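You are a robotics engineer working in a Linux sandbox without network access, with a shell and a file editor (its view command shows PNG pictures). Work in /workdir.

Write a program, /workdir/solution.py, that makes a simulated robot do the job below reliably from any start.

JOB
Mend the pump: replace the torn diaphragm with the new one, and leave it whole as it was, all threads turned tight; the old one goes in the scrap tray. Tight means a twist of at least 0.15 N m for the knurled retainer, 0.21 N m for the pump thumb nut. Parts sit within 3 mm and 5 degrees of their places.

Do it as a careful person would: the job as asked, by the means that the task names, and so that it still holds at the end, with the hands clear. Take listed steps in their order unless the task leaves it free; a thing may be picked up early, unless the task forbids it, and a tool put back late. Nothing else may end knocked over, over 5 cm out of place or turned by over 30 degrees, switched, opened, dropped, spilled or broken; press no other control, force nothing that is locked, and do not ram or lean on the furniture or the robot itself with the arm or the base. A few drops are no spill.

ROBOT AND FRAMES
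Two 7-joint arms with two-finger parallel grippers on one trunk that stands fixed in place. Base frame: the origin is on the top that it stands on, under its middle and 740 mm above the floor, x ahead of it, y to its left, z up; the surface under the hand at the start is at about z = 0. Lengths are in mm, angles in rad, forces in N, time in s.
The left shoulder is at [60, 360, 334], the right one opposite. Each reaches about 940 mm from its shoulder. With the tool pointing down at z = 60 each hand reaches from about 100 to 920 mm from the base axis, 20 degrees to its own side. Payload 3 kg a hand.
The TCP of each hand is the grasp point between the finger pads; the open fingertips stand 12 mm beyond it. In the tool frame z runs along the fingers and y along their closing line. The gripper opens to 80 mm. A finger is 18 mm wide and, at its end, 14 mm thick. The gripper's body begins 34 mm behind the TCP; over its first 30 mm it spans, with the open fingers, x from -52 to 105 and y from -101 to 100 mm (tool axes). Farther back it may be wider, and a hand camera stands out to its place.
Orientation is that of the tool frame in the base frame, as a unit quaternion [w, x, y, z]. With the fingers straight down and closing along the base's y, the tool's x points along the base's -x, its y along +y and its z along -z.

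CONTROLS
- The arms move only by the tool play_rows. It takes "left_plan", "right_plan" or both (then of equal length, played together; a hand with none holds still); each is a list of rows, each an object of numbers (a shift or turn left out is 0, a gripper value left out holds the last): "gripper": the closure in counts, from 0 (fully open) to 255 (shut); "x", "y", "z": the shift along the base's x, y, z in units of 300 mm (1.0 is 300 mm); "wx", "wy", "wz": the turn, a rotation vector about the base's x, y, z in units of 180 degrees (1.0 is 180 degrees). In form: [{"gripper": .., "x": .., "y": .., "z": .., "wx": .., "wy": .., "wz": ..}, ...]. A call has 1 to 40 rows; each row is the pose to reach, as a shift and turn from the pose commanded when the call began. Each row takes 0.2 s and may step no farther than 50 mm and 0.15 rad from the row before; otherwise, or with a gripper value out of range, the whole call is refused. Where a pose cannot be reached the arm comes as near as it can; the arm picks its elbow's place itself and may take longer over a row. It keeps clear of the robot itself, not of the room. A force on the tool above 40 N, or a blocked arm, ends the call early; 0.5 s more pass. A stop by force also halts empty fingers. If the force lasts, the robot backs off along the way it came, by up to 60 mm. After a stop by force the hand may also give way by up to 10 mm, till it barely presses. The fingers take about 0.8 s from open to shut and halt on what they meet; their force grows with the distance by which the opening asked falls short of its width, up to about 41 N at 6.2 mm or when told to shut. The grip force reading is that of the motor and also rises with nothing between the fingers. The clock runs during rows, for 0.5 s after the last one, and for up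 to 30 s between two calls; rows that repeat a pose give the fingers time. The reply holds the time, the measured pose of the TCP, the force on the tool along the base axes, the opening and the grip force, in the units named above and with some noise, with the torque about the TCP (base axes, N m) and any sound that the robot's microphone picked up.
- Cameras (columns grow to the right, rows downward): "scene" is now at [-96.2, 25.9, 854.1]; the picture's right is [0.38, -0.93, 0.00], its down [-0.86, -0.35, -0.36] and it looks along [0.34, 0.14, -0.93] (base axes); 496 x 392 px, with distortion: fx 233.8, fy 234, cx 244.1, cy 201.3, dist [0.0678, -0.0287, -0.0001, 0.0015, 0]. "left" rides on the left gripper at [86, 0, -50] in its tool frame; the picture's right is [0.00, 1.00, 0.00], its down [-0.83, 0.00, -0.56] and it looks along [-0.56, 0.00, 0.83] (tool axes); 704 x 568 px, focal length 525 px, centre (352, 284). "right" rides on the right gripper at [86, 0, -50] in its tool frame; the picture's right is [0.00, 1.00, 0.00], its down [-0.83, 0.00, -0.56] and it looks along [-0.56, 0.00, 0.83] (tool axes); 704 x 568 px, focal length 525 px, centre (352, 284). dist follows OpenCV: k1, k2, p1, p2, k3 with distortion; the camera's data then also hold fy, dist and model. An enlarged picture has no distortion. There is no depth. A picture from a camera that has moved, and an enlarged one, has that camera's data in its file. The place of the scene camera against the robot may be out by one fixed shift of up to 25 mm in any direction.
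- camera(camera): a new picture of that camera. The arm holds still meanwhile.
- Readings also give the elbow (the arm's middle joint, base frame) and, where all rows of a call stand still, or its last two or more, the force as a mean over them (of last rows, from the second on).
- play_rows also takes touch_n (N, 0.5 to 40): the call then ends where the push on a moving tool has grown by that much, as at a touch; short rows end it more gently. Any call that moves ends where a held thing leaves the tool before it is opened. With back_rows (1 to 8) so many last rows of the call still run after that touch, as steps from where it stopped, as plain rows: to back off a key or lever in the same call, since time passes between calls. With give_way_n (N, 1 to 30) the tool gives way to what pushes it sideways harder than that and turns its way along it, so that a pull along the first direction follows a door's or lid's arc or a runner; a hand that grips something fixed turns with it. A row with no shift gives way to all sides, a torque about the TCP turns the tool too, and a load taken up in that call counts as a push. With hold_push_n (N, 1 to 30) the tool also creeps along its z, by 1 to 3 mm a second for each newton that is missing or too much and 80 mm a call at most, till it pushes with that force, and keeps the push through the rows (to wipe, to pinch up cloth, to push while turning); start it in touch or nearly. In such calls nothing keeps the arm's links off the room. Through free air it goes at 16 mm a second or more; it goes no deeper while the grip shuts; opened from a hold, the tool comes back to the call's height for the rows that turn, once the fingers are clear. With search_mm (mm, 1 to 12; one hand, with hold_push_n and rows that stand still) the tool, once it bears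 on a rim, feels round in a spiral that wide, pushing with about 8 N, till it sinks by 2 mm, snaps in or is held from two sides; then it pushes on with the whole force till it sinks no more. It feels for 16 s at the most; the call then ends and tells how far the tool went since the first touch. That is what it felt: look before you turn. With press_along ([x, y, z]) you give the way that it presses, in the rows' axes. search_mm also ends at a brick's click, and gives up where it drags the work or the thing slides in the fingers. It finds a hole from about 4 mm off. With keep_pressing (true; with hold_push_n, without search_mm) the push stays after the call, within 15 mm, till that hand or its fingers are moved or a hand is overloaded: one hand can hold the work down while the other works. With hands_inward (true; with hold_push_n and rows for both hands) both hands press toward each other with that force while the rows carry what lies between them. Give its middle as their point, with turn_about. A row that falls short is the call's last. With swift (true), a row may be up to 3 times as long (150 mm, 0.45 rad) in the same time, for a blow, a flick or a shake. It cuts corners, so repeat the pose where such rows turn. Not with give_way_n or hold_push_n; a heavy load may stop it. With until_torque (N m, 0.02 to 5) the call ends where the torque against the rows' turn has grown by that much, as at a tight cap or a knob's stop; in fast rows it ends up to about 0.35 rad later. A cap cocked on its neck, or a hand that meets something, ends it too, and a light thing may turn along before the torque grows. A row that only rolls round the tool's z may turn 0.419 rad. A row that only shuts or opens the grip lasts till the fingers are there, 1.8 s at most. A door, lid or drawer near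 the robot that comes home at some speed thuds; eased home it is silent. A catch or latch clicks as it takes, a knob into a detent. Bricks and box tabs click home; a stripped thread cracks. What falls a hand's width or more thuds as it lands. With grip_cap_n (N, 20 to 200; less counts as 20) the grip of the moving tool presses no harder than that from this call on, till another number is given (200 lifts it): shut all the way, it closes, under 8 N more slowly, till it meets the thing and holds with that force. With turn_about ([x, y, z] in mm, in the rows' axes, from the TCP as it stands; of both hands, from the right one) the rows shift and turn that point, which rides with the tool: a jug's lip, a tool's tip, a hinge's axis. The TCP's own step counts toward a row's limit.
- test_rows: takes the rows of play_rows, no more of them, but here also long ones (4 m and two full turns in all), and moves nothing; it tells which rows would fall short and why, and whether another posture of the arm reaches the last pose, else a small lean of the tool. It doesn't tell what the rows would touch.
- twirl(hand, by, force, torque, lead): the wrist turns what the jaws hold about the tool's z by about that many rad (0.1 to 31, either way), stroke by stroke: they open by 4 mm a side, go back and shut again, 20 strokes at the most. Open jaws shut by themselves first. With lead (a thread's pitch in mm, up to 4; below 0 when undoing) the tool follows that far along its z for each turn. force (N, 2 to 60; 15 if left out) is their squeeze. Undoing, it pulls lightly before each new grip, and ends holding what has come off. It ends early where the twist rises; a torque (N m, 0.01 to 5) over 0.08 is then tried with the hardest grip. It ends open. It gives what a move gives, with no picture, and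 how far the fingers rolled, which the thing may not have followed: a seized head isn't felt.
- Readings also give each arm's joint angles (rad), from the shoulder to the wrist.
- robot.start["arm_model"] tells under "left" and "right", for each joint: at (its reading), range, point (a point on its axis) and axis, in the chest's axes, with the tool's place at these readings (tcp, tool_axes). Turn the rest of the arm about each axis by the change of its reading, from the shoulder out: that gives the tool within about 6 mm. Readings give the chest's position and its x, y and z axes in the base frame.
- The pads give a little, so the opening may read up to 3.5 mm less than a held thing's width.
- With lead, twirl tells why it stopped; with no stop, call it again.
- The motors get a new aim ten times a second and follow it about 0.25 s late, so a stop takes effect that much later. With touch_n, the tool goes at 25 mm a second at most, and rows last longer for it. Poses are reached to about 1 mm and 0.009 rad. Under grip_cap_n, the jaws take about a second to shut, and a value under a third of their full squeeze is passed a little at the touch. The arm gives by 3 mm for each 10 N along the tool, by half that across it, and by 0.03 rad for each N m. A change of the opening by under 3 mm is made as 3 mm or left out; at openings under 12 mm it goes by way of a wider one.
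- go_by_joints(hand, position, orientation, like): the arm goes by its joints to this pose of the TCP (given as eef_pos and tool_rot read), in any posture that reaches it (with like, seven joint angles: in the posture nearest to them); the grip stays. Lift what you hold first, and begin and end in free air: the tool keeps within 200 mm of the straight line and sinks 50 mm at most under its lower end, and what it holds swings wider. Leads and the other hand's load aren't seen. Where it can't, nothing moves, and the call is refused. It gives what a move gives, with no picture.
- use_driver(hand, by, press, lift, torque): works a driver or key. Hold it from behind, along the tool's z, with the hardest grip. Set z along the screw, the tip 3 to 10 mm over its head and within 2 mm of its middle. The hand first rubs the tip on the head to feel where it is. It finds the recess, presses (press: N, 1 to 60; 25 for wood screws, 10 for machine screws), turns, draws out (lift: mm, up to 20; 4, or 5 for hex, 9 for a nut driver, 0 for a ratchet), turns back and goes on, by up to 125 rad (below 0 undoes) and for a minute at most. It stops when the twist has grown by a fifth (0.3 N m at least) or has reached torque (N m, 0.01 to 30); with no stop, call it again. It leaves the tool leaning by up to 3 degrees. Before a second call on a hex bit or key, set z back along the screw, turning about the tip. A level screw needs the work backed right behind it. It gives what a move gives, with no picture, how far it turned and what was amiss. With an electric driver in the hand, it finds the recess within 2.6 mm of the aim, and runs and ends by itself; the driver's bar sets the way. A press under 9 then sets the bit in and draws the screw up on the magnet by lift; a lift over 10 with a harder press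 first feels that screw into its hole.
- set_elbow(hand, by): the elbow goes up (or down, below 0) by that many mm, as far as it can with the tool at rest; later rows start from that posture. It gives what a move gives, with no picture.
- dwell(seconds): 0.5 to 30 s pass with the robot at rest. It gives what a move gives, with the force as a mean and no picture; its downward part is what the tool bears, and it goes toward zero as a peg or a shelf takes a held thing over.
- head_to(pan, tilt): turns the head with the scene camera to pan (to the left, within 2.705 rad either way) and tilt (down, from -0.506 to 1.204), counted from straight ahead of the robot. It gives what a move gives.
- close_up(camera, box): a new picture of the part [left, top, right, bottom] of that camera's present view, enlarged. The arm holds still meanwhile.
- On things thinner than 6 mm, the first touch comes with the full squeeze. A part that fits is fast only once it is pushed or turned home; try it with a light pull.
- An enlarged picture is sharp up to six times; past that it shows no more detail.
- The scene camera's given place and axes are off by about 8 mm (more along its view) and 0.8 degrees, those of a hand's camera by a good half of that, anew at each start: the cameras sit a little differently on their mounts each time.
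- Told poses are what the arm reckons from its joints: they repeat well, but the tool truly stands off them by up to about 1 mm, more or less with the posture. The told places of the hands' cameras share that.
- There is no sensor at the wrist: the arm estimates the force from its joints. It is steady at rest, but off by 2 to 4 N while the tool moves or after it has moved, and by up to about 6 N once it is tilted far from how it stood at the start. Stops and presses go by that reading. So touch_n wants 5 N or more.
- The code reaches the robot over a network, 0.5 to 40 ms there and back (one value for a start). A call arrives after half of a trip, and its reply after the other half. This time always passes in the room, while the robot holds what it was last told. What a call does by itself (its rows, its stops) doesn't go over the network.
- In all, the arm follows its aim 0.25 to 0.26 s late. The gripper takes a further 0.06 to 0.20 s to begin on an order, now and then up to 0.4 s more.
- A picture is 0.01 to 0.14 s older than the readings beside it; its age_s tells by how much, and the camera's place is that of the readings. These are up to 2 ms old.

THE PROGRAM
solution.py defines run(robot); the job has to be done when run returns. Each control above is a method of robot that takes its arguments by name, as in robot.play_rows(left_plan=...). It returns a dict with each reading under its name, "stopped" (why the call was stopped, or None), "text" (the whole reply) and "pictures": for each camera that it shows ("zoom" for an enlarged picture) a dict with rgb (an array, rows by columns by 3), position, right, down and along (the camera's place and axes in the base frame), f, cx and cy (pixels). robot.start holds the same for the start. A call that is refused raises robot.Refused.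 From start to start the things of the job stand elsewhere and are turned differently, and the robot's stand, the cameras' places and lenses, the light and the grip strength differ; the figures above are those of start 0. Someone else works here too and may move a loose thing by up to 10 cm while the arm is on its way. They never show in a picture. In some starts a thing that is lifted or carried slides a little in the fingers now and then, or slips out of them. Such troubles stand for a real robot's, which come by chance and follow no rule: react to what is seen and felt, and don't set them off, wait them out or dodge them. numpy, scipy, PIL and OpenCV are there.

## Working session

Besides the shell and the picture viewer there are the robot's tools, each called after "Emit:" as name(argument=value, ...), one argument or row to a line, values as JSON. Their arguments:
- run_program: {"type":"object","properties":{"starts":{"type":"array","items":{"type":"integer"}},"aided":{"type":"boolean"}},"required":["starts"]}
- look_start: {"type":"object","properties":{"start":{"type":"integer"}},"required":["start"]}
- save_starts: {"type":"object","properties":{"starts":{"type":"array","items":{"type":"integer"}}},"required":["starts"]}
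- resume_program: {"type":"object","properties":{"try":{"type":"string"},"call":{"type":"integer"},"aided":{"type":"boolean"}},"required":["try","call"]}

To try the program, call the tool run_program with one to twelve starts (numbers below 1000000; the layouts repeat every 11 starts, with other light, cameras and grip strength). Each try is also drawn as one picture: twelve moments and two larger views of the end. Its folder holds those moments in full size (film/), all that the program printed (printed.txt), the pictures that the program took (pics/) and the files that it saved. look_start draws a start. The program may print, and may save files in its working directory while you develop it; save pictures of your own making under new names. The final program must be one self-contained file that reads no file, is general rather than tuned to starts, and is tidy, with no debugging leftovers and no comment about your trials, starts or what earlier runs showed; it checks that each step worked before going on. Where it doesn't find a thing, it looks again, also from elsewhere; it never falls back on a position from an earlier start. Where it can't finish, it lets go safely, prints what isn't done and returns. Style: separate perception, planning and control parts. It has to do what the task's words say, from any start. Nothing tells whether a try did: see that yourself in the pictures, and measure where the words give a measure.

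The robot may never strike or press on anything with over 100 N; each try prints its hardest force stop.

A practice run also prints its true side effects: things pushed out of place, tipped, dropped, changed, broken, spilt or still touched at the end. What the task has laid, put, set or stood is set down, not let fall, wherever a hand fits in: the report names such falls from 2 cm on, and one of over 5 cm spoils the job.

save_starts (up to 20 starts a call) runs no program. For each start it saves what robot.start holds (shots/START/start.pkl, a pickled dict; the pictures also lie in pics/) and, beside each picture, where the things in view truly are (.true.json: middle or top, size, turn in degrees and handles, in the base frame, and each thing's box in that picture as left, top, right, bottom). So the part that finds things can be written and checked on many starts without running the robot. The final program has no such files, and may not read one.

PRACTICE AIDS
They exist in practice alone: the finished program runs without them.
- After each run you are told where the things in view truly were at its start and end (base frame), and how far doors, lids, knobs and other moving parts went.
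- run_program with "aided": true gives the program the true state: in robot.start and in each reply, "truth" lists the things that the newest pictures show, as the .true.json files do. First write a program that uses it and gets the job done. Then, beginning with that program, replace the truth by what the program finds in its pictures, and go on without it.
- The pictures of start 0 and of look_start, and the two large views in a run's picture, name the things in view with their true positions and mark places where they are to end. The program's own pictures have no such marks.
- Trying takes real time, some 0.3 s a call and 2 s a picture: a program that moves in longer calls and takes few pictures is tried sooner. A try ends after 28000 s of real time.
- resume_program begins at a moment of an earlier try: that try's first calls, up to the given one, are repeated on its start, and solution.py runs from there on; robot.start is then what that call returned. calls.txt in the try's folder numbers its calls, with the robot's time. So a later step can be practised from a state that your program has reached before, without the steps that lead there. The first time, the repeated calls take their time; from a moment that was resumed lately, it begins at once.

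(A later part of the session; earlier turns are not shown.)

Emit:
run_program(
  starts=[42,43,44,45,46,47,48,49,50,51],
  aided=true,
)

```text
start 42: the program ran to its end; ended at 580 s after 286 calls; force stops 0; side effects: none; picture: runs/028_start42/film.png
truly, at the start (base frame, mm): pump body middle [187.0, 120.0, 71.0], turned -120.0 degrees; new diaphragm middle [221.0, 490.0, 22.0], turned -97.0 degrees; chamber plate middle [210.0, 159.0, 90.0], turned -120.0 degrees; valve plate middle [210.0, 159.0, 102.0], turned -120.0 degrees; head gasket middle [210.0, 159.0, 109.0], turned -120.0 degrees; pump head middle [201.0, 164.0, 121.0], turned -120.0 degrees; pump thumb nut middle [232.0, 197.0, 139.0], turned -120.0 degrees; pump thumb nut middle [188.0, 120.0, 139.0], turned -120.0 degrees; pump scrap top [151.0, -109.0, 4.0], turned -106.0 degrees; pump leaflet middle [498.0, 192.0, 133.0], turned -87.0 degrees
truly, at the end (base frame, mm): pump body middle [229.0, 90.0, 71.0], turned -95.0 degrees; new diaphragm middle [221.0, 490.0, 22.0], turned -97.0 degrees; chamber plate middle [233.0, 135.0, 90.0], turned -95.0 degrees; valve plate middle [233.0, 135.0, 102.0], turned -95.0 degrees; head gasket middle [233.0, 135.0, 109.0], turned -95.0 degrees; pump head middle [223.0, 136.0, 121.0], turned -95.0 degrees; pump thumb nut middle [352.0, -169.0, 9.0], turned -12.0 degrees; pump thumb nut middle [288.0, -99.0, 9.0], turned -110.0 degrees; pump scrap top [151.0, -109.0, 4.0], turned -106.0 degrees; teal t-shirt middle [353.0, -388.0, 36.0], its own corners (two of the hem, then the upper outer ends) [[357.0, -467.0, 5.0], [349.0, -395.0, 5.0], [451.0, -338.0, 5.0], [276.0, -442.0, 5.0]], the middle of its top edge [376.0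, -304.0, 9.0], 21% lying open; scrap tray middle [151.0, -109.0, 18.0], turned -106.0 degrees; soft goods tote middle [362.0, -391.0, 45.0], turned -90.0 degrees; blue hose plug middle [388.0, 692.0, 15.0], turned -177.0 degrees; blue hose plug middle [426.0, 692.0, 15.0], turned -179.0 degrees; pump leaflet middle [498.0, 192.0, 133.0], turned -87.0 degrees; green hose plug middle [460.0, 692.0, 15.0], turned -179.0 degrees

start 43: the program ran to its end; ended at 549 s after 253 calls; force stops 0; side effects: none; picture: runs/028_start43/film.png
truly, at the start (base frame, mm): pump body middle [207.0, 282.0, 71.0], turned -95.0 degrees; new diaphragm middle [159.0, 479.0, 22.0], turned -108.0 degrees; chamber plate middle [211.0, 327.0, 90.0], turned -95.0 degrees; valve plate middle [211.0, 327.0, 102.0], turned -95.0 degrees; head gasket middle [211.0, 327.0, 109.0], turned -95.0 degrees; pump head middle [201.0, 328.0, 121.0], turned -95.0 degrees; pump thumb nut middle [215.0, 371.0, 139.0], turned -95.0 degrees; pump thumb nut middle [207.0, 283.0, 139.0], turned -95.0 degrees; pump scrap top [153.0, -134.0, 4.0], turned -98.0 degrees; yellow hose plug middle [244.0, 692.0, 15.0], turned -179.0 degrees; yellow hose middle [262.0, 783.0, 11.0]; yellow hose plug middle [282.0, 692.0, 15.0], turned -178.0 degrees; red hose plug middle [316.0, 692.0, 15.0], turned 0.0 degrees; red hose middle [335.0, 784.0, 11.0]; pump leaflet middle [457.0, 220.0, 133.0], turned -93.0 degrees; red hose plug middle [354.0, 692.0, 15.0], turned -180.0 degrees
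truly, at the end (base frame, mm): pump body middle [220.0, 78.0, 71.0], turned -89.0 degrees; new diaphragm middle [159.0, 479.0, 22.0], turned -108.0 degrees; chamber plate middle [220.0, 123.0, 90.0], turned -89.0 degrees; valve plate middle [220.0, 123.0, 102.0], turned -89.0 degrees; head gasket middle [220.0, 123.0, 109.0], turned -89.0 degrees; pump head middle [210.0, 123.0, 121.0], turned -89.0 degrees; pump thumb nut middle [353.0, -170.0, 9.0], turned -155.0 degrees; pump thumb nut middle [289.0, -99.0, 9.0], turned -148.0 degrees; pump scrap top [153.0, -134.0, 4.0], turned -98.0 degrees; scrap tray middle [153.0, -134.0, 18.0], turned -98.0 degrees; red hose plug middle [316.0, 692.0, 15.0], turned 0.0 degrees; red hose plug middle [354.0, 692.0, 15.0], turned -180.0 degrees; yellow hose plug middle [282.0, 692.0, 15.0], turned -178.0 degrees; blue hose plug middle [388.0, 692.0, 15.0], turned -177.0 degrees; yellow hose plug middle [244.0, 692.0, 15.0], turned -179.0 degrees; pump leaflet middle [457.0, 220.0, 133.0], turned -93.0 degrees

start 44: the program ran to its end; ended at 623 s after 310 calls; force stops 0; side effects: none; picture: runs/028_start44/film.png
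truly, at the start (base frame, mm): pump body middle [163.0, 174.0, 71.0], turned -131.0 degrees; new diaphragm middle [223.0, 505.0, 22.0], turned -86.0 degrees; chamber plate middle [192.0, 208.0, 90.0], turned -131.0 degrees; valve plate middle [192.0, 208.0, 102.0], turned -131.0 degrees; head gasket middle [192.0, 208.0, 109.0], turned -131.0 degrees; pump head middle [185.0, 214.0, 121.0], turned -131.0 degrees; pump thumb nut middle [221.0, 241.0, 139.0], turned -131.0 degrees; pump thumb nut middle [163.0, 175.0, 139.0], turned -131.0 degrees; pump scrap top [162.0, -61.0, 4.0], turned -120.0 degrees; pump leaflet middle [444.0, 209.0, 133.0], turned -76.0 degrees; green hose plug middle [460.0, 742.0, 15.0], turned -179.0 degrees; blue hose plug middle [426.0, 742.0, 15.0], turned -179.0 degrees; green hose plug middle [498.0, 742.0, 15.0], turned 0.0 degrees; blue hose plug middle [388.0, 742.0, 15.0], turned -177.0 degrees
truly, at the end (base frame, mm): pump body middle [249.0, 105.0, 71.0], turned -84.0 degrees; new diaphragm middle [223.0, 505.0, 22.0], turned -86.0 degrees; chamber plate middle [244.0, 150.0, 90.0], turned -84.0 degrees; head gasket middle [244.0, 150.0, 109.0], turned -84.0 degrees; pump head middle [234.0, 149.0, 121.0], turned -84.0 degrees; pump thumb nut middle [392.0, -121.0, 9.0], turned 8.0 degrees; pump thumb nut middle [288.0, -99.0, 9.0], turned -89.0 degrees; pump scrap top [162.0, -61.0, 4.0], turned -120.0 degrees; teal t-shirt middle [350.0, -349.0, 36.0], its own corners (two of the hem, then the upper outer ends) [[354.0, -428.0, 5.0], [346.0, -355.0, 5.0], [448.0, -300.0, 5.0], [273.0, -404.0, 5.0]], the middle of its top edge [373.0, -264.0, 9.0], 21% lying open; soft goods tote middle [359.0, -352.0, 45.0], turned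 -90.0 degrees; scrap tray middle [162.0, -61.0, 18.0], turned -120.0 degrees; pump leaflet middle [444.0, 209.0, 133.0], turned -76.0 degrees; red hose plug middle [316.0, 742.0, 15.0], turned 0.0 degrees; red hose plug middle [354.0, 742.0, 15.0], turned -180.0 degrees; yellow hose plug middle [282.0, 742.0, 15.0], turned -178.0 degrees; blue hose plug middle [388.0, 742.0, 15.0], turned -177.0 degrees

start 45: the program ran to its end; ended at 1779 s after 1759 calls; force stops 0; side effects: none; picture: runs/028_start45/film.png
truly, at the start (base frame, mm): pump body middle [144.0, 142.0, 71.0], turned -76.0 degrees; new diaphragm middle [160.0, 484.0, 22.0], turned -108.0 degrees; chamber plate middle [133.0, 185.0, 90.0], turned -76.0 degrees; valve plate middle [133.0, 185.0, 102.0], turned -76.0 degrees; head gasket middle [133.0, 185.0, 109.0], turned -76.0 degrees; pump head middle [123.0, 183.0, 121.0], turned -76.0 degrees; pump thumb nut middle [123.0, 228.0, 139.0], turned -76.0 degrees; pump thumb nut middle [144.0, 143.0, 139.0], turned -76.0 degrees; pump scrap top [182.0, -117.0, 4.0], turned -102.0 degrees; pump leaflet middle [478.0, 218.0, 133.0], turned -80.0 degrees; blue hose plug middle [426.0, 692.0, 15.0], turned -179.0 degrees; blue hose plug middle [388.0, 692.0, 15.0], turned -177.0 degrees; green hose plug middle [460.0, 692.0, 15.0], turned -179.0 degrees; red hose plug middle [354.0, 692.0, 15.0], turned -180.0 degrees; green hose plug middle [498.0, 692.0, 15.0], turned 0.0 degrees
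truly, at the end (base frame, mm): pump body middle [244.0, 74.0, 71.0], turned -53.0 degrees; new diaphragm middle [160.0, 484.0, 22.0], turned -108.0 degrees; chamber plate middle [217.0, 110.0, 90.0], turned -53.0 degrees; valve plate middle [217.0, 110.0, 102.0], turned -53.0 degrees; head gasket middle [217.0, 110.0, 109.0], turned -53.0 degrees; pump head middle [209.0, 104.0, 121.0], turned -53.0 degrees; pump thumb nut middle [368.0, -49.0, 9.0], turned -124.0 degrees; pump thumb nut middle [312.0, -121.0, 9.0], turned 169.0 degrees; pump scrap top [191.0, -143.0, 4.0], turned -99.0 degrees; scrap tray middle [191.0, -143.0, 18.0], turned -99.0 degrees; pump leaflet middle [478.0, 218.0, 133.0], turned -80.0 degrees; red hose plug middle [354.0, 692.0, 15.0], turned -180.0 degrees; blue hose plug middle [388.0, 692.0, 15.0], turned -177.0 degrees; blue hose plug middle [426.0, 692.0, 15.0], turned -179.0 degrees; green hose plug middle [460.0, 692.0, 15.0], turned -179.0 degrees; sensor hose board middle [362.0, 766.0, 4.0], turned -90.0 degrees

start 46: the program ran to its end; ended at 509 s after 1567 calls; force stops 1, the hardest at 40 N; side effects: pump nut1 is still touched; picture: runs/028_start46/film.png
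truly, at the start (base frame, mm): pump body middle [176.0, 100.0, 71.0], turned -60.0 degrees; new diaphragm middle [217.0, 489.0, 22.0], turned -105.0 degrees; chamber plate middle [154.0, 139.0, 90.0], turned -60.0 degrees; head gasket middle [154.0, 139.0, 109.0], turned -60.0 degrees; pump head middle [145.0, 134.0, 121.0], turned -60.0 degrees; pump thumb nut middle [132.0, 177.0, 139.0], turned -60.0 degrees; pump thumb nut middle [175.0, 101.0, 139.0], turned -60.0 degrees; pump scrap top [136.0, -129.0, 4.0], turned -119.0 degrees; pump leaflet middle [480.0, 223.0, 133.0], turned -79.0 degrees
truly, at the end (base frame, mm): pump body middle [285.0, -19.0, 71.0], turned -52.0 degrees; new diaphragm middle [217.0, 489.0, 22.0], turned -105.0 degrees; chamber plate middle [257.0, 16.0, 90.0], turned -52.0 degrees; head gasket middle [257.0, 16.0, 109.0], turned -52.0 degrees; pump head middle [249.0, 10.0, 121.0], turned -52.0 degrees; pump thumb nut middle [230.0, 51.0, 139.0], turned -52.0 degrees; pump thumb nut middle [413.0, -166.0, 179.0], turned -95.0 degrees; pump scrap top [136.0, -129.0, 4.0], turned -119.0 degrees; soft goods tote middle [362.0, -390.0, 45.0], turned -90.0 degrees; scrap tray middle [136.0, -129.0, 18.0], turned -119.0 degrees; red hose plug middle [316.0, 692.0, 15.0], turned 0.0 degrees; red hose plug middle [354.0, 692.0, 15.0], turned -180.0 degrees; yellow hose plug middle [282.0, 692.0, 15.0], turned -178.0 degrees; blue hose plug middle [388.0, 692.0, 15.0], turned -177.0 degrees; yellow hose plug middle [244.0, 692.0, 15.0], turned -179.0 degrees; blue hose plug middle [426.0, 692.0, 15.0], turned -179.0 degrees

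start 47: the program ran to its end; ended at 336 s after 238 calls; force stops 1, the hardest at 40 N; side effects: pump nut1 is still touched; picture: runs/028_start47/film.png
truly, at the start (base frame, mm): pump body middle [226.0, 144.0, 71.0], turned -47.0 degrees; chamber plate middle [195.0, 177.0, 90.0], turned -47.0 degrees; valve plate middle [195.0, 177.0, 102.0], turned -47.0 degrees; head gasket middle [195.0, 177.0, 109.0], turned -47.0 degrees; pump head middle [188.0, 170.0, 121.0], turned -47.0 degrees; pump thumb nut middle [165.0, 209.0, 139.0], turned -47.0 degrees; pump thumb nut middle [225.0, 145.0, 139.0], turned -47.0 degrees; pump scrap top [129.0, -132.0, 4.0], turned -97.0 degrees; pump leaflet middle [505.0, 194.0, 133.0], turned -94.0 degrees; blue hose plug middle [388.0, 692.0, 15.0], turned -177.0 degrees; blue hose plug middle [426.0, 692.0, 15.0], turned -179.0 degrees; red hose plug middle [354.0, 692.0, 15.0], turned -180.0 degrees; green hose plug middle [460.0, 692.0, 15.0], turned -179.0 degrees; green hose plug middle [498.0, 692.0, 15.0], turned 0.0 degrees; spares board middle [190.0, 534.0, 14.0], turned -76.0 degrees
truly, at the end (base frame, mm): pump body middle [235.0, 71.0, 71.0], turned -61.0 degrees; chamber plate middle [213.0, 111.0, 90.0], turned -61.0 degrees; valve plate middle [213.0, 111.0, 103.0], turned -61.0 degrees; head gasket middle [213.0, 111.0, 109.0], turned -61.0 degrees; pump head middle [204.0, 106.0, 121.0], turned -61.0 degrees; pump thumb nut middle [192.0, 149.0, 139.0], turned -61.0 degrees; pump thumb nut middle [206.0, -217.0, 60.0], turned -32.0 degrees; pump scrap top [118.0, -129.0, 4.0], turned -99.0 degrees; scrap tray middle [118.0, -129.0, 18.0], turned -99.0 degrees; soft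 goods tote middle [362.0, -390.0, 45.0], turned -90.0 degrees; red hose plug middle [354.0, 692.0, 15.0], turned -180.0 degrees; blue hose plug middle [388.0, 692.0, 15.0], turned -177.0 degrees; blue hose plug middle [426.0, 692.0, 15.0], turned -179.0 degrees; green hose plug middle [460.0, 692.0, 15.0], turned -179.0 degrees; spares board middle [190.0, 534.0, 14.0], turned -76.0 degrees; sensor hose board middle [362.0, 766.0, 4.0], turned -90.0 degrees

start 48: the program ran to its end; ended at 441 s after 254 calls; force stops 0; side effects: none; picture: runs/028_start48/film.png
truly, at the start (base frame, mm): pump body middle [112.0, 191.0, 71.0], turned -150.0 degrees; new diaphragm middle [182.0, 499.0, 22.0], turned -94.0 degrees; chamber plate middle [151.0, 214.0, 90.0], turned -150.0 degrees; valve plate middle [151.0, 214.0, 102.0], turned -150.0 degrees; head gasket middle [151.0, 214.0, 109.0], turned -150.0 degrees; pump head middle [146.0, 223.0, 121.0], turned -150.0 degrees; pump thumb nut middle [189.0, 236.0, 139.0], turned -150.0 degrees; pump thumb nut middle [113.0, 192.0, 139.0], turned -150.0 degrees; pump scrap top [184.0, -112.0, 4.0], turned -73.0 degrees; pump leaflet middle [488.0, 170.0, 133.0], turned -90.0 degrees; blue hose plug middle [426.0, 692.0, 15.0], turned -179.0 degrees; blue hose plug middle [388.0, 692.0, 15.0], turned -177.0 degrees; green hose plug middle [460.0, 692.0, 15.0], turned -179.0 degrees; red hose plug middle [354.0, 692.0, 15.0], turned -180.0 degrees; green hose plug middle [498.0, 692.0, 15.0], turned 0.0 degrees; red hose plug middle [316.0, 692.0, 15.0], turned 0.0 degrees
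truly, at the end (base frame, mm): pump body middle [250.0, 90.0, 71.0], turned -73.0 degrees; new diaphragm middle [182.0, 499.0, 22.0], turned -94.0 degrees; chamber plate middle [237.0, 133.0, 90.0], turned -73.0 degrees; valve plate middle [237.0, 133.0, 102.0], turned -73.0 degrees; head gasket middle [237.0, 133.0, 109.0], turned -73.0 degrees; pump head middle [227.0, 130.0, 121.0], turned -73.0 degrees; pump thumb nut middle [344.0, -161.0, 9.0], turned -79.0 degrees; pump thumb nut middle [304.0, -90.0, 9.0], turned -73.0 degrees; pump scrap top [184.0, -112.0, 4.0], turned -73.0 degrees; scrap tray middle [184.0, -112.0, 18.0], turned -73.0 degrees; teal t-shirt middle [353.0, -387.0, 36.0], its own corners (two of the hem, then the upper outer ends) [[357.0, -467.0, 5.0], [349.0, -394.0, 5.0], [451.0, -338.0, 5.0], [276.0, -442.0, 5.0]], the middle of its top edge [376.0, -303.0, 9.0], 20% lying open; soft goods tote middle [362.0, -390.0, 45.0], turned -90.0 degrees; pump leaflet middle [488.0, 170.0, 133.0], turned -90.0 degrees; red hose plug middle [354.0, 692.0, 15.0], turned -180.0 degrees; blue hose plug middle [388.0, 692.0, 15.0], turned -177.0 degrees; blue hose plug middle [426.0, 692.0, 15.0], turned -179.0 degrees

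start 49: the program ran to its end; ended at 615 s after 431 calls; force stops 0; side effects: none; picture: runs/028_start49/film.png
truly, at the start (base frame, mm): pump body middle [161.0, 175.0, 71.0], turned -106.0 degrees; chamber plate middle [174.0, 218.0, 90.0], turned -106.0 degrees; head gasket middle [174.0, 218.0, 109.0], turned -106.0 degrees; pump head middle [164.0, 221.0, 121.0], turned -106.0 degrees; pump thumb nut middle [186.0, 260.0, 139.0], turned -106.0 degrees; pump thumb nut middle [161.0, 176.0, 139.0], turned -106.0 degrees; pump scrap top [144.0, -67.0, 4.0], turned -100.0 degrees; pump leaflet middle [443.0, 268.0, 133.0], turned -84.0 degrees
truly, at the end (base frame, mm): pump body middle [240.0, 99.0, 71.0], turned -74.0 degrees; chamber plate middle [227.0, 142.0, 90.0], turned -74.0 degrees; head gasket middle [227.0, 142.0, 109.0], turned -74.0 degrees; pump head middle [218.0, 139.0, 121.0], turned -74.0 degrees; pump thumb nut middle [339.0, 18.0, 15.0], turned 69.0 degrees; scrap tray middle [143.0, -72.0, 18.0], turned -103.0 degrees; pump leaflet middle [443.0, 268.0, 133.0], turned -84.0 degrees; teal t-shirt middle [353.0, -337.0, 36.0], its own corners (two of the hem, then the upper outer ends) [[357.0, -417.0, 5.0], [349.0, -344.0, 5.0], [451.0, -288.0, 5.0], [276.0, -392.0, 5.0]], the middle of its top edge [376.0, -253.0, 9.0], 20% lying open; red hose plug middle [354.0, 742.0, 15.0], turned -180.0 degrees; soft goods tote middle [362.0, -340.0, 45.0], turned -90.0 degrees; blue hose plug middle [388.0, 742.0, 15.0], turned -177.0 degrees; blue hose plug middle [426.0, 742.0, 15.0], turned -179.0 degrees; green hose plug middle [460.0, 742.0, 15.0], turned -179.0 degrees; green hose plug middle [498.0, 742.0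, 15.0], turned 0.0 degrees; sensor hose board middle [362.0, 815.0, 4.0], turned -90.0 degrees; red hose middle [335.0, 834.0, 11.0]

start 50: the program ran to its end; ended at 697 s after 356 calls; force stops 0; side effects: none; picture: runs/028_start50/film.png
truly, at the start (base frame, mm): pump body middle [206.0, 155.0, 71.0], turned -52.0 degrees; chamber plate middle [178.0, 190.0, 90.0], turned -52.0 degrees; head gasket middle [178.0, 190.0, 109.0], turned -52.0 degrees; pump head middle [170.0, 184.0, 121.0], turned -52.0 degrees; pump thumb nut middle [151.0, 224.0, 139.0], turned -52.0 degrees; pump thumb nut middle [205.0, 155.0, 139.0], turned -52.0 degrees; pump scrap top [140.0, -116.0, 4.0], turned -93.0 degrees; pump leaflet middle [485.0, 188.0, 133.0], turned -86.0 degrees; blue hose plug middle [426.0, 692.0, 15.0], turned -179.0 degrees; green hose plug middle [460.0, 692.0, 15.0], turned -179.0 degrees; blue hose plug middle [388.0, 692.0, 15.0], turned -177.0 degrees; green hose plug middle [498.0, 692.0, 15.0], turned 0.0 degrees; red hose plug middle [354.0, 692.0, 15.0], turned -180.0 degrees
truly, at the end (base frame, mm): pump body middle [235.0, 66.0, 71.0], turned -60.0 degrees; chamber plate middle [213.0, 106.0, 90.0], turned -60.0 degrees; head gasket middle [213.0, 106.0, 109.0], turned -60.0 degrees; pump head middle [204.0, 101.0, 121.0], turned -60.0 degrees; pump thumb nut middle [352.0, -168.0, 9.0], turned -78.0 degrees; pump thumb nut middle [288.0, -99.0, 9.0], turned 167.0 degrees; pump scrap top [117.0, -147.0, 4.0], turned -94.0 degrees; teal t-shirt middle [353.0, -387.0, 36.0], its own corners (two of the hem, then the upper outer ends) [[357.0, -466.0, 5.0], [349.0, -394.0, 5.0], [451.0, -338.0, 5.0],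 [276.0, -442.0, 5.0]], the middle of its top edge [376.0, -303.0, 9.0], 20% lying open; soft goods tote middle [362.0, -390.0, 45.0], turned -90.0 degrees; scrap tray middle [117.0, -147.0, 18.0], turned -94.0 degrees; red hose plug middle [316.0, 692.0, 15.0], turned 0.0 degrees; red hose plug middle [354.0, 692.0, 15.0], turned -180.0 degrees; yellow hose plug middle [282.0, 692.0, 15.0], turned -178.0 degrees; pump leaflet middle [485.0, 188.0, 133.0], turned -86.0 degrees; blue hose plug middle [388.0, 692.0, 15.0], turned -177.0 degrees; blue hose plug middle [426.0, 692.0, 15.0], turned -179.0 degrees

start 51: the program ran to its end; ended at 1012 s after 520 calls; force stops 17, the hardest at 54 N; side effects: none; picture: runs/028_start51/film.png
truly, at the start (base frame, mm): pump body middle [147.0, 150.0, 71.0], turned -99.0 degrees; chamber plate middle [154.0, 195.0, 90.0], turned -99.0 degrees; head gasket middle [154.0, 195.0, 109.0], turned -99.0 degrees; pump head middle [144.0, 196.0, 121.0], turned -99.0 degrees; pump thumb nut middle [160.0, 238.0, 139.0], turned -99.0 degrees; pump thumb nut middle [147.0, 151.0, 139.0], turned -99.0 degrees; pump scrap top [155.0, -106.0, 4.0], turned -70.0 degrees; pump leaflet middle [505.0, 158.0, 133.0], turned -84.0 degrees; blue hose plug middle [426.0, 692.0, 15.0], turned -179.0 degrees; blue hose plug middle [388.0, 692.0, 15.0], turned -177.0 degrees
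truly, at the end (base frame, mm): pump body middle [230.0, 67.0, 71.0], turned -70.0 degrees; chamber plate middle [214.0, 110.0, 90.0], turned -70.0 degrees; head gasket middle [214.0, 110.0, 109.0], turned -70.0 degrees; pump head middle [204.0, 106.0, 121.0], turned -70.0 degrees; pump thumb nut middle [287.0, -101.0, 9.0], turned -112.0 degrees; pump thumb nut middle [398.0, 60.0, 9.0], turned 171.0 degrees; pump scrap top [155.0, -106.0, 4.0], turned -70.0 degrees; scrap tray middle [155.0, -106.0, 18.0], turned -70.0 degrees; teal t-shirt middle [353.0, -387.0, 36.0], its own corners (two of the hem, then the upper outer ends) [[357.0, -467.0, 5.0], [349.0, -394.0, 5.0], [451.0, -338.0, 5.0], [276.0, -442.0, 5.0]], the middle of its top edge [376.0, -303.0, 9.0], 20% lying open; soft goods tote middle [362.0, -390.0, 45.0], turned -90.0 degrees; pump leaflet middle [505.0, 158.0, 133.0], turned -84.0 degrees; red hose plug middle [354.0, 692.0, 15.0], turned -180.0 degrees; blue hose plug middle [388.0, 692.0, 15.0], turned -177.0 degrees; blue hose plug middle [426.0, 692.0, 15.0], turned -179.0 degrees; green hose plug middle [460.0, 692.0, 15.0], turned -179.0 degrees; sensor hose board middle [362.0, 765.0, 4.0], turned -90.0 degrees
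```

```bash
cd /workdir; cat > dev/ev.sh <<'E'
#!/bin/bash
# ev.sh RUN_startN [maxlines] : event view
grep "DROP\|FALLEN\|HINT\|PRINT\|took\|DONE\|LOST" /workdir/runs/$1/log.txt | sed -e 's/PRINT Trouble: /! /' -e 's/thumb nut/nut/g' -e 's/  */ /g' -e 's/, / /g' -e 's/\.0\b//g' -e 's/FALLEN \(.*\) \[[-0-9. ]*\] y/FALLEN \1 y/' -e 's/the right arm did not get there: stopped in row/row/' | cut -c1-${3:-150} | head -${2:-30}
E
chmod +x dev/ev.sh; for s in 42 43 44 48 50; do echo == $s; dev/ev.sh 028_start$s 40 | grep -v "HINT\|slipped\|took \[-\?0[. ].*t0"; done
```

```text
== 42
 156.8 DROP nut [ 288. -100. 95.]
 194.1 FALLEN nut 3 [293. -90.] y-89.8 t0 mid [293.5 -90.2 9.2] sup 0.84 tint 1.00 [([236 179 139] -95 0) ([293 -89 9] -110 0)]
 228.4 DONE nut
 313.3 DROP nut [ 352. -170. 131.]
 347.4 FALLEN nut 3 [ 327. -208.] y0 t180 mid [ 326. -207.8 9.4] sup 0.86 tint 1.00 [([326 -207 9] 33 180) ([288 -99 9] -110 0)]
 370.7 ! the fingers shut to 20 mm not 28 mm.
 409.5 FALLEN nut 3 [ 284. -249.] y0 t180 mid [ 281.2 -249.3 10. ] sup 0.83 tint 0.99 [([282 -248 9] 34 180) ([288 -99 9] -110 0)]
 427.2 took [6 0 -1.3] y0 t131.9
 445.4 ! the nut may not stand upright yet.
 481.6 FALLEN nut 3 [ 400. -171.] y158.4 t89.6 mid [ 402.7 -171.8 15. ] sup 0.77 tint 0.82 [([402 -170 15] 68 90) ([288 -99 9] -110 0)]
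 500.2 took [5.4 0 -12.8] y0 t41.8
 516.4 ! the nut may not stand upright yet.
 545.6 FALLEN nut 3 [ 405. -172.] y-22.8 t0 mid [ 404.1 -172.1 9.1] sup 0.84 tint 1.00 [([404 -171 9] 55 0) ([288 -99 9] -110 0)]
 579.6 DONE nut
== 43
 164.3 DROP nut [264. -70. 185.]
 203 FALLEN nut 3 [ 253. -233.] y0 t180 mid [ 251.3 -234.4 8.9] sup 0.92 tint 1.00 [([219 167 139] -89 0) ([251 -235 9] 114 180)]
 229 took [-2.5 0 -2.9] y0 t150
 252.7 ! the nut may not stand upright yet.
 286.7 FALLEN nut 3 [ 311. -130.] y-179.2 t90 mid [ 315.4 -131.1 14.6] sup 0.83 tint 0.83 [([219 167 139] -89 0) ([315 -131 15] -90 90)]
 309.4 took [8.2 0 -8.9] y0 t72.1
 326.1 ! the nut may not stand upright yet.
 355.6 FALLEN nut 3 [ 310. -119.] y142.8 t45.2 mid [ 311.1 -120.4 11.7] sup 0.90 tint 1.00 [([219 167 139] -89 0) ([311 -121 12] -136 45)]
 376.9 took [2.4 0 -14.4] y0 t17.9
 391.1 DONE nut
 477 DROP nut [ 296. -105. 185.]
 509.8 FALLEN nut 3 [243. -57.] y-90 t0 mid [243.9 -56.9 8.2] sup 0.86 tint 1.00 [([243 -57 9] 25 0) ([289 -99 9] -148 0)]
 529.9 took [-1.1 0 -14.8] y0 t12
 549.4 DONE nut
== 44
 166.9 DROP nut [ 288. -100. 62.]
 204.7 FALLEN nut 3 [ 252. -129.] y0 t180 mid [ 251.5 -128.3 9.3] sup 0.72 tint 1.00 [([239 193 139] -84 0) ([250 -129 9] 0 180)]
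 228.4 took [4.8 0 -1.9] y0 t132
 249 ! the nut may not stand upright yet.
 281.2 FALLEN nut 3 [ 204. -272.] y0.1 t86.8 mid [ 221.8 -296.5 35. ] sup 0.52 tint 1.00 [([239 193 139] -84 0) ([316 -120 15] 67 90)]
 300.8 FALLEN nut 3 [301. 56.] y5 t94.9 mid [256.5 43.4 100.4] sup 0.31 tint 1.00 [([239 193 139] -84 0) ([316 -120 15] 67 90)]
 318.9 FALLEN nut 3 [256. 56.] y-172.8 t71.4 mid [251.9 39. 94.9] sup 0.27 tint 1.00 [([239 193 139] -84 0) ([316 -120 15] 67 90)]
 340.6 FALLEN nut 3 [211. 46.] y97.8 t72.1 mid [248.6 88.7 78. ] sup 0.26 tint 0.83 [([239 193 139] -84 0) ([316 -120 15] 67 90)]
 361.4 FALLEN nut 3 [ 322. -117.] y157.6 t90.4 mid [ 317.3 -120.6 14.3] sup 0.68 tint 0.85 [([239 193 139] -84 0) ([316 -120 15] 67 90)]
 387.6 took [6.5 0 -11.8] y0 t54.2
 402.3 ! the nut may not stand upright yet.
 432.1 FALLEN nut 3 [ 321. -125.] y-22.4 t0 mid [ 320.1 -123.4 9.7] sup 0.65 tint 1.00 [([239 193 139] -84 0) ([319 -125 9] -22 0)]
 466.3 DONE nut
 553 DROP nut [299. -47. 185.]
 589.4 FALLEN nut 3 [293. -32.] y-21.2 t0 mid [292.4 -31.2 9.3] sup 0.77 tint 1.00 [([291 -31 9] -15 0) ([288 -99 9] -89 0)]
 608.5 took [1.8 0 -15] y0 t12.2
 622.5 DONE nut
== 48
 163.2 DROP nut [287. -76. 185.]
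 201.9 FALLEN nut 3 [284. -68.] y-90 t0 mid [283.8 -67.3 8.9] sup 0.82 tint 1.00 [([224 175 139] -73 0) ([285 -67 9] -95 0)]
 236.3 DONE nut
 323.8 DROP nut [239. 114. 185.]
 367.5 FALLEN nut 3 [263. 42.] y-163 t69.2 mid [256.8 30.3 100.9] sup 0.28 tint 1.00 [([231 143 139] -17 0) ([304 -90 9] -73 0)]
 386.3 FALLEN nut 3 [221. 24.] y16.8 t49 mid [237.5 58.1 87.1] sup 0.40 tint 0.97 [([231 143 139] -17 0) ([304 -90 9] -73 0)]
 403.5 FALLEN nut 3 [235. 133.] y-26.9 t0 mid [230.2 142.2 140. ] sup 0.81 tint 1.00 [([231 143 139] -17 0) ([304 -90 9] -73 0)]
 440.9 DONE nut
== 50
 158.4 DROP nut [274. -55. 185.]
 192.6 FALLEN nut 3 [229. -58.] y156.6 t45.9 mid [229.4 -57.9 12.2] sup 0.81 tint 0.91 [([191 144 139] -60 0) ([229 -57 12] -139 45)]
 212.8 ! the fingers met something on their way down.
 245.6 FALLEN nut 3 [228. -58.] y156.3 t46 mid [229.5 -57.8 11.6] sup 0.88 tint 1.00 [([191 144 139] -60 0) ([229 -57 12] -139 45)]
 261.5 ! the fingers met something on their way down.
 298.3 FALLEN nut 3 [228. -58.] y156.5 t46.1 mid [229.5 -57.7 11.8] sup 0.85 tint 1.00 [([191 144 139] -60 0) ([229 -57 12] -139 45)]
 318.5 ! the fingers met something on their way down.
 349.3 FALLEN nut 3 [228. -58.] y156.4 t46 mid [229.5 -57.8 11.9] sup 0.89 tint 1.00 [([191 144 139] -60 0) ([229 -57 12] -139 45)]
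 366.6 ! the fingers met something on their way down.
 402.1 FALLEN nut 3 [228. -58.] y156.7 t45.9 mid [229.4 -57.9 12.2] sup 0.85 tint 0.99 [([191 144 139] -60 0) ([229 -57 12] -139 45)]
 428.5 took [10.2 0 -22.7] y0 t54
 443.3 ! the nut may not stand upright yet.
 479.9 FALLEN nut 3 [ 315. -125.] y-22.6 t0 mid [ 314.9 -124.7 8.9] sup 0.82 tint 1.00 [([191 144 139] -60 0) ([315 -123 9] -127 0)]
 518.6 DONE nut
 605.3 DROP nut [224. 75. 185.]
 645.1 FALLEN nut 3 [18. 2.] y0.6 t115.8 mid [17.5 0.5 14.7] sup 0.36 tint 1.00 [([218 86 139] -55 0) ([288 -99 9] 167 0)]
 661.6 FALLEN nut 3 [213. 104.] y-66.7 t0 mid [218.3 85. 139.7] sup 0.79 tint 1.00 [([218 86 139] -55 0) ([288 -99 9] 167 0)]
 696.8 DONE nut
```

```bash
cd /workdir; for s in 45 46 47 49 51; do echo == $s; dev/ev.sh 028_start$s 70 130 | grep -v "HINT\|slipped\|took \[-\?0[. ].*t0" | sed 's/ tint [0-9.]*//; s/FALLEN nut 3/F/' | awk '{k=$0; sub(/^ *[0-9.]+ /,"",k); if (k!=p) print; p=k}' | head -16; done
```

```text
== 45
 159.9 DROP nut [ 312. -120. 113.]
 195.5 F [ 332. -171.] y0 t180 mid [ 330.7 -172.8 9.7] sup 0.77 [([190 145 139] -53 0) ([332 -173 9] 144 180)
 217.4 took [5.6 0 -1.9] y0 t132.2
 237.4 ! the nut may not stand upright yet.
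 263.5 F [ 338. -143.] y152.5 t90.4 mid [ 339.9 -146.3 16.1] sup 0.70 [([190 145 139] -53 0) ([341 -147 14] -
 284.1 took [6.6 0 -11.8] y0 t48.2
 300.3 ! the nut may not stand upright yet.
 326.3 F [ 341. -152.] y-22.6 t0 mid [ 340.9 -152.8 9.9] sup 0.66 [([190 145 139] -53 0) ([342 -154 9] -124 0
 362.7 DONE nut
 450.7 DROP nut [246. 41. 185.]
 498 F [273. 35.] y54.2 t88.6 mid [245.1 50.2 3.6] sup -0.09 [([127 -28 14] -78 90) ([312 -121 9] 169 0)]
 518.4 F [240. 3.] y-3.7 t110.6 mid [236.2 43.4 76.4] sup 0.22 [([127 -28 14] -78 90) ([312 -121 9] 169 0)]
 535.7 F [312. 58.] y131.6 t96.2 mid [315.3 12.1 81.2] sup 0.49 [([127 -28 14] -78 90) ([312 -121 9] 169 0)]
 562.9 F [560. 9.] y121.2 t75.8 mid [518.4 49. 39.6] sup 0.33 [([127 -28 14] -78 90) ([312 -121 9] 169 0)]
 575.8 F [182. 72.] y-144 t78 mid [213.4 57.5 75.3] sup 0.33 [([127 -28 14] -78 90) ([312 -121 9] 169 0)]
 593.2 F [215. 110.] y-133.3 t76.2 mid [237.1 155.4 40.4] sup 0.32 [([127 -28 14] -78 90) ([312 -121 9] 169 0
== 46
 162.8 DROP nut [ 376. -160. 149.]
 201.2 F [ 372. -126.] y0 t180 mid [ 372. -125.8 8. ] sup 0.82 [([230 51 139] -52 0) ([372 -126 9] 128 180)]
 221.7 took [4.5 0 -2.7] y0 t131.7
 243.5 ! the nut may not stand upright yet.
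 270.4 F [ 409. -166.] y174.5 t89.1 mid [ 412.3 -166.7 13.9] sup 0.88 [([230 51 139] -52 0) ([413 -167 15] -9
 293.4 ! row 28 (right hand): the force on the tool passed its limit at 40 N (the readings are from after the stop); the commanded
 324.4 F [ 517. -320.] y179.9 t93.7 mid [ 513.3 -354.4 45.1] sup 0.34 [([230 51 139] -52 0) ([413 -167 15] -9
 340.9 F [354. -34.] y135.5 t54.5 mid [309. -26.5 76.2] sup 0.42 [([230 51 139] -52 0) ([413 -167 15] -95 90)
 358.5 F [316. -57.] y34.8 t93.3 mid [312.5 -70. 93.8] sup 0.26 [([230 51 139] -52 0) ([413 -167 15] -95 90)]
 377.9 F [283. -89.] y-151.6 t74.3 mid [282.3 -52.7 64. ] sup 0.08 [([230 51 139] -52 0) ([413 -167 15] -95 9
 398 F [ 408. -166.] y175.1 t90 mid [ 412.6 -165.8 14.4] sup 0.76 [([230 51 139] -52 0) ([413 -167 15] -95 90
 421.1 took [-7.6 0 -11.1] y0 t60.1
 424 ! the right arm does not reach [ 414. -165. 15.].
 424 LOST nut that went wrong too often
 424 ! the right arm does not reach [230. 52. 146.].
 424 ! the right arm does not reach [ 414. -165. 15.].
== 47
 80.1 ! row 15 (right hand): the force on the tool passed its limit at 40 N (the readings are from after the stop); the commanded 
 171.9 DROP nut [270. -43. 185.]
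 198.9 F [ 205. -217.] y115.9 t174 mid [ 204.4 -219.2 9.4] sup 0.88 [([192 149 139] -61 0) ([205 -218 9] -28 
 213.5 ! the fingers met something on their way down.
 244.3 F [ 205. -219.] y0 t180 mid [ 204.8 -220.1 9.4] sup 0.89 [([192 149 139] -61 0) ([205 -218 9] -28 180)
 266.1 ! the fingers met something on their way down.
 293.1 F [ 205. -219.] y0 t180 mid [ 204. -220.2 9.5] sup 0.91 [([192 149 139] -61 0) ([205 -218 9] -28 180)]
 314.3 took [5.9 0 -6.9] y0 t150.3
 315.4 ! the right arm did not get there: out of reach.
 324.3 LOST nut that went wrong too often
 325 ! the right arm does not reach [191. 148. 146.].
 325.8 ! the right arm did not get there: out of reach.
 335.6 LOST nut that went wrong too often
== 49
 157.2 DROP nut [280. -90. 131.]
 197.6 F [282. -90.] y-89.8 t0 mid [280.9 -90. 9.1] sup 0.87 [([216 184 139] -74 0) ([281 -89 9] -109 0)]
 229 DONE nut
 317.6 DROP nut [352. -20. 113.]
 360.9 F [325. -11.] y158.2 t90.3 mid [329. -11.8 14.9] sup 0.78 [([329 -11 15] -112 90) ([279 -89 9] -109 0)
 383.4 took [-8.9 0 -13.3] y0 t95.8
 420.5 F [452. 171.] y-17.3 t89.2 mid [412.8 212. 46.9] sup 0.33 [([337 14 15] 69 90) ([279 -89 9] -109 0)]
 435.7 F [298. 57.] y159.8 t90.3 mid [337.6 12.8 15. ] sup 0.77 [([337 14 15] 69 90) ([279 -89 9] -109 0)]
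 454.1 ! the fingers met something on their way down.
 490 F [449. 165.] y-159.7 t126.2 mid [403.5 205.3 46.7] sup 0.33 [([337 14 15] 69 90) ([279 -89 9] -109 0)]
 508.1 F [299. 57.] y159.9 t90.3 mid [337.4 12.7 14.8] sup 0.77 [([337 14 15] 69 90) ([279 -89 9] -109 0)]
 529 ! the fingers shut to 21 mm not 28 mm.
 568.7 F [448. 164.] y-174 t105.4 mid [401.9 178.5 40.2] sup 0.35 [([339 18 15] 69 90) ([279 -89 9] -109 0)]
 587.2 F [299. 57.] y159.6 t90.2 mid [338.7 16.2 15.2] sup 0.77 [([339 18 15] 69 90) ([279 -89 9] -109 0)]
 609.4 ! the fingers met something on their way down.
 613.3 ! the right arm has no way to [215. 183. 226.].
== 51
 158.1 DROP nut [ 288. -100. 95.]
 193.7 F [ 270. -149.] y0 t180 mid [ 268.7 -150.3 7.8] sup 0.78 [([199 151 139] -70 0) ([270 -151 9] 68 180)]
 213.4 took [3.8 0 -3] y0 t132.2
 247.9 F [396. 59.] y0 t180 mid [396.7 60.3 8.8] sup 0.70 [([199 151 139] -70 0) ([398 60 9] 171 180)]
 253.7 ! row 14 (right hand): the force on the tool passed its limit at 40 N (the readings are from after the stop); the commanded
 284.4 F [397. 60.] y0 t180 mid [396.1 60. 8.4] sup 0.71 [([199 151 139] -70 0) ([398 60 9] 171 180)]
 296.2 ! row 21 (right hand): the force on the tool passed its limit at 40 N (the readings are from after the stop); the commanded
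 321.4 F [397. 61.] y0 t180 mid [396.6 60.6 8.4] sup 0.67 [([199 151 139] -70 0) ([398 60 9] 171 180)]
 333.3 ! row 21 (right hand): the force on the tool passed its limit at 40 N (the readings are from after the stop); the commanded
 358.5 F [397. 61.] y0 t180 mid [396.3 60.2 8.3] sup 0.74 [([199 151 139] -70 0) ([398 60 9] 171 180)]
 370.3 ! row 21 (right hand): the force on the tool passed its limit at 49 N (the readings are from after the stop); the commanded
 395.5 F [396. 61.] y0 t180 mid [396.6 60.5 8.2] sup 0.70 [([199 151 139] -70 0) ([398 60 9] 171 180)]
 407.3 ! row 21 (right hand): the force on the tool passed its limit at 54 N (the readings are from after the stop); the commanded
 432.6 F [397. 60.] y0 t180 mid [396.3 60.4 8.8] sup 0.69 [([199 151 139] -70 0) ([398 60 9] 171 180)]
 444.6 ! row 21 (right hand): the force on the tool passed its limit at 45 N (the readings are from after the stop); the commanded
 470 F [396. 60.] y0 t180 mid [396.3 60.3 8.3] sup 0.69 [([199 151 139] -70 0) ([398 60 9] 171 180)]
```

```bash
cd /workdir; w(){ awk -v a=$2 -v b=$3 '$1>=a&&$1<=b' runs/$1/log.txt | grep -v "seek_near\|camera" | sed -e 's/stopped in row \([0-9]*\) ([a-z]* hand): /STOP\1 /' -e 's/the force on the tool changed by as much as was asked[^[]*/touch /' -e 's/  */ /g' -e 's/ play / /' -e 's/, / /g' -e 's/Tz [-0-9.]* //' | cut -c1-${4:-190} | awk '{k=$0; sub(/^ *[0-9.]+ #[0-9]+ /,"",k); if (substr(k,1,40)!=p) print; p=substr(k,1,40)}' | head -${5:-14}; }; declare -f w > dev/w.sh; echo 47; w 028_start47 66 81; w 028_start47 312 325 230; echo 46; w 028_start46 270 296 230; w 028_start46 417 424.5 260 8
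```

```text
47
 68.5 #36 r 21 [233.2 70.8 226.5] y24.5 t0.3 F [0.4 -0.6 0.0] w 79.7 [1.063 -0.096 0.124 2.482 0.021 0.75 -2.398]
 69.3 #37 r 2 [233.3 70.7 226.4] y24.2 t0.2 F [0.4 -0.6 0.0] w 79.7 
 70.5 #38 r 1 [233.3 70.7 226.3] y24.8 t0.2 F [0.4 -0.5 0.0] w 41.6 
 70.5 expect pump [212.5 109.6 0.0] y-61.4 t0.0 TRUTH [212.2 111.4 0.0] y-61 t0 
 72.3 #40 r 4 [233.9 70.9 175.9] y24.2 t0.2 F [-1.0 -1.9 0.7] w 41.6 
 75.8 #41 r 15 t [234.0 71.2 146.0] y24.2 t0.2 F [0.1 -1.9 0.3] w 41.6 
 80.1 #42 r 21 [233.6 71.5 146.3] y-140.4 t0.2 F [-0.2 0.3 -0.1] w 28.0 STOP15 the force on the tool passed its limit at 40 N (the readin [1.152 0.091 0.037 2.515 -0.009 0.539 0.504]
 80.1 PRINT Trouble: the right arm did not get there: STOP15 the force on the tool passed its limit at 40 N (the readings are from after the stop); the commanded pose is now the measured one
 80.1 recover thumb nut
 312.0 #199 r 1 [203.7 -211.1 20.2] y-67.3 t29.3 F [3.1 -0.5 9.3] w 41.9 
 312.7 #200 r 1 [203.4 -211.3 21.0] y-67.3 t29.7 F [0.0 -0.4 3.9] w 41.9 
 314.3 #201 r 1 [203.4 -211.2 21.0] y-67.3 t29.7 F [-0.5 -1.2 4.4] w 27.3 
 314.3 took [5.9 0.0 -6.9] y0.0 t150.3
 315.4 #202 r 12 [202.9 -210.7 56.8] y-67.3 t30.3 F [0.0 -2.0 -0.7] w 27.3 ['right hand out of reach approached as far as the arm can: row 3 (row 3: joint 4 at its end (1 is at the shoulder); short by 8.0 mm and 0.0 rad)'] [1.065 
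 315.4 PRINT Trouble: the right arm did not get there: out of reach.
 315.4 recover thumb nut
 316.1 #203 r 10 [202.9 -210.9 57.9] y-67.3 t30.3 F [0.9 -2.1 -0.4] w 27.3 ['right hand out of reach approached as far as the arm can: row 1 (row 1: joint 4 at its end (1 is at the shoulder); short by 13.0 mm and 0.0 rad)'] [1.065
 316.1 PRINT Trouble: the right arm did not get there: out of reach.
 316.1 recover thumb nut
 318.0 #204 r 10 [203.3 -210.8 72.7] y-67.2 t30.3 F [0.4 -0.7 -0.4] w 27.3 ["right hand out of reach approached as far as the arm can: row 2 (row 2: the arm would meet the robot's body; short by 13.0 mm and 0.0 rad)"] [1.991 -0.17
 318.0 PRINT Trouble: the right arm did not get there: out of reach.
 318.0 recover thumb nut
 318.7 #205 r 9 [203.3 -210.8 72.7] y-67.3 t30.4 F [0.3 -0.6 -0.5] w 27.3 ["right hand out of reach approached as far as the arm can: row 1 (row 1: the arm would meet the robot's body; short by 14.0 mm and 0.0 rad)"] 
46
 270.4 #129 set_ r 0 [421.8 -110.0 212.7] y77.2 t5.8 F [-0.4 0.2 -0.2] w 63.6 ['right hand out of reach approached as far as the arm can: row 1'] [-0.265 -0.239 0.88 2.602 0.424 0.665 2.07]
 270.4 FALLEN thumb nut 3 [ 409. -166.] [420.8 -167.5 13.8] y174.5 t89.1 mid [ 412.3 -166.7 13.9] sup 0.88 tint 0.83 [([230.0 51.0 139.0] -52.0 0) ([413.0 -167.0 15.0] -95.0 90)]
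 270.4 pick_up thumb nut
 273.7 #131 set_ r 0 [421.8 -110.0 212.7] y77.1 t5.9 F [-0.6 0.0 -0.3] w 63.6 ['right hand out of reach approached as far as the arm can: row 1'] [-0.265 -0.239 0.88 2.602 0.424 0.665 2.07]
 278.5 #133 r 21 [388.0 -136.2 198.2] y-140.5 t23.9 F [1.1 -0.8 1.3] w 63.6 [-0.024 -0.01 0.637 2.409 -0.031 1.157 -0.061]
 283.2 #134 r 21 [356.1 -161.4 149.9] y-5.4 t41.4 F [0.5 -0.4 0.6] w 63.6 [-0.049 -0.265 0.693 2.885 -1.848 0.316 -0.599]
 284.8 #135 r 5 [355.3 -161.5 79.1] y-5.4 t41.4 F [-0.8 -0.9 -0.6] w 63.6 
 285.6 #136 set_ r 0 [355.4 -161.1 79.2] y-5.4 t41.4 F [-0.4 -0.7 -0.4] w 63.6 ['right hand out of reach approached as far as the arm can: row 1'] [-0.045 0.108 0.709 2.822 -2.112 0.623 -0.361]
 286.5 #137 r 1 [355.3 -161.2 79.1] y-5.4 t41.4 F [-0.4 -0.7 -0.3] w 41.6 
 287.4 #138 r 2 [355.4 -161.1 79.2] y-5.4 t41.4 F [-0.4 -0.8 -0.3] w 41.6 
 293.4 #139 r 40 t [390.0 -164.3 41.1] y-5.9 t40.9 F [-0.6 0.2 -0.1] w 41.6 STOP28 the force on the tool passed its limit at 40 N (the readin 
 293.4 PRINT Trouble: the right arm did not get there: STOP28 the force on the tool passed its limit at 40 N (the readings are from after the stop); the commanded pose is now the measured one.
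 293.4 recover thumb nut
 294.7 #140 r 2 [390.0 -164.4 41.2] y-5.7 t40.9 F [-0.9 0.3 -0.4] w 63.6 
 420.1 #213 r 40 t [408.9 -165.8 20.3] y175.3 t29.9 F [-0.2 -0.5 0.0] w 41.6 
 421.1 #214 r 1 [408.9 -165.8 20.2] y175.3 t29.9 F [-0.1 -0.6 -0.1] w 27.9 
 421.1 took [-7.6 0.0 -11.1] y0.0 t60.1
 424.0 #215 r 12 [409.4 -165.8 185.1] y175.3 t29.9 F [0.5 -1.9 -0.1] w 27.9 [-1.433 -0.103 2.335 2.564 2.077 -0.412 -1.169]
 424.0 park thumb nut
 424.0 #216 test right hand would fall short: row 5 6 7 8 9 10 11 12 13 14 15 16 17 18 (row 5: joint 5 6 at its end (1 is at the shoulder); short by 11.0 mm and 0.192 rad; a
 424.0 #218 test right hand would fall short: row 3 4 5 6 7 8 9 10 11 12 13 14 15 16 17 18 (row 3: joint 3 5 6 at its end (1 is at the shoulder); short by 49.0 mm and 0.2
 424.0 #219 test right hand would fall short: row 2 3 4 5 6 7 8 9 10 11 12 13 14 15 (row 2: joint 3 5 at its end (1 is at the shoulder); short by 6.0 mm and 0.122 rad; anoth
```

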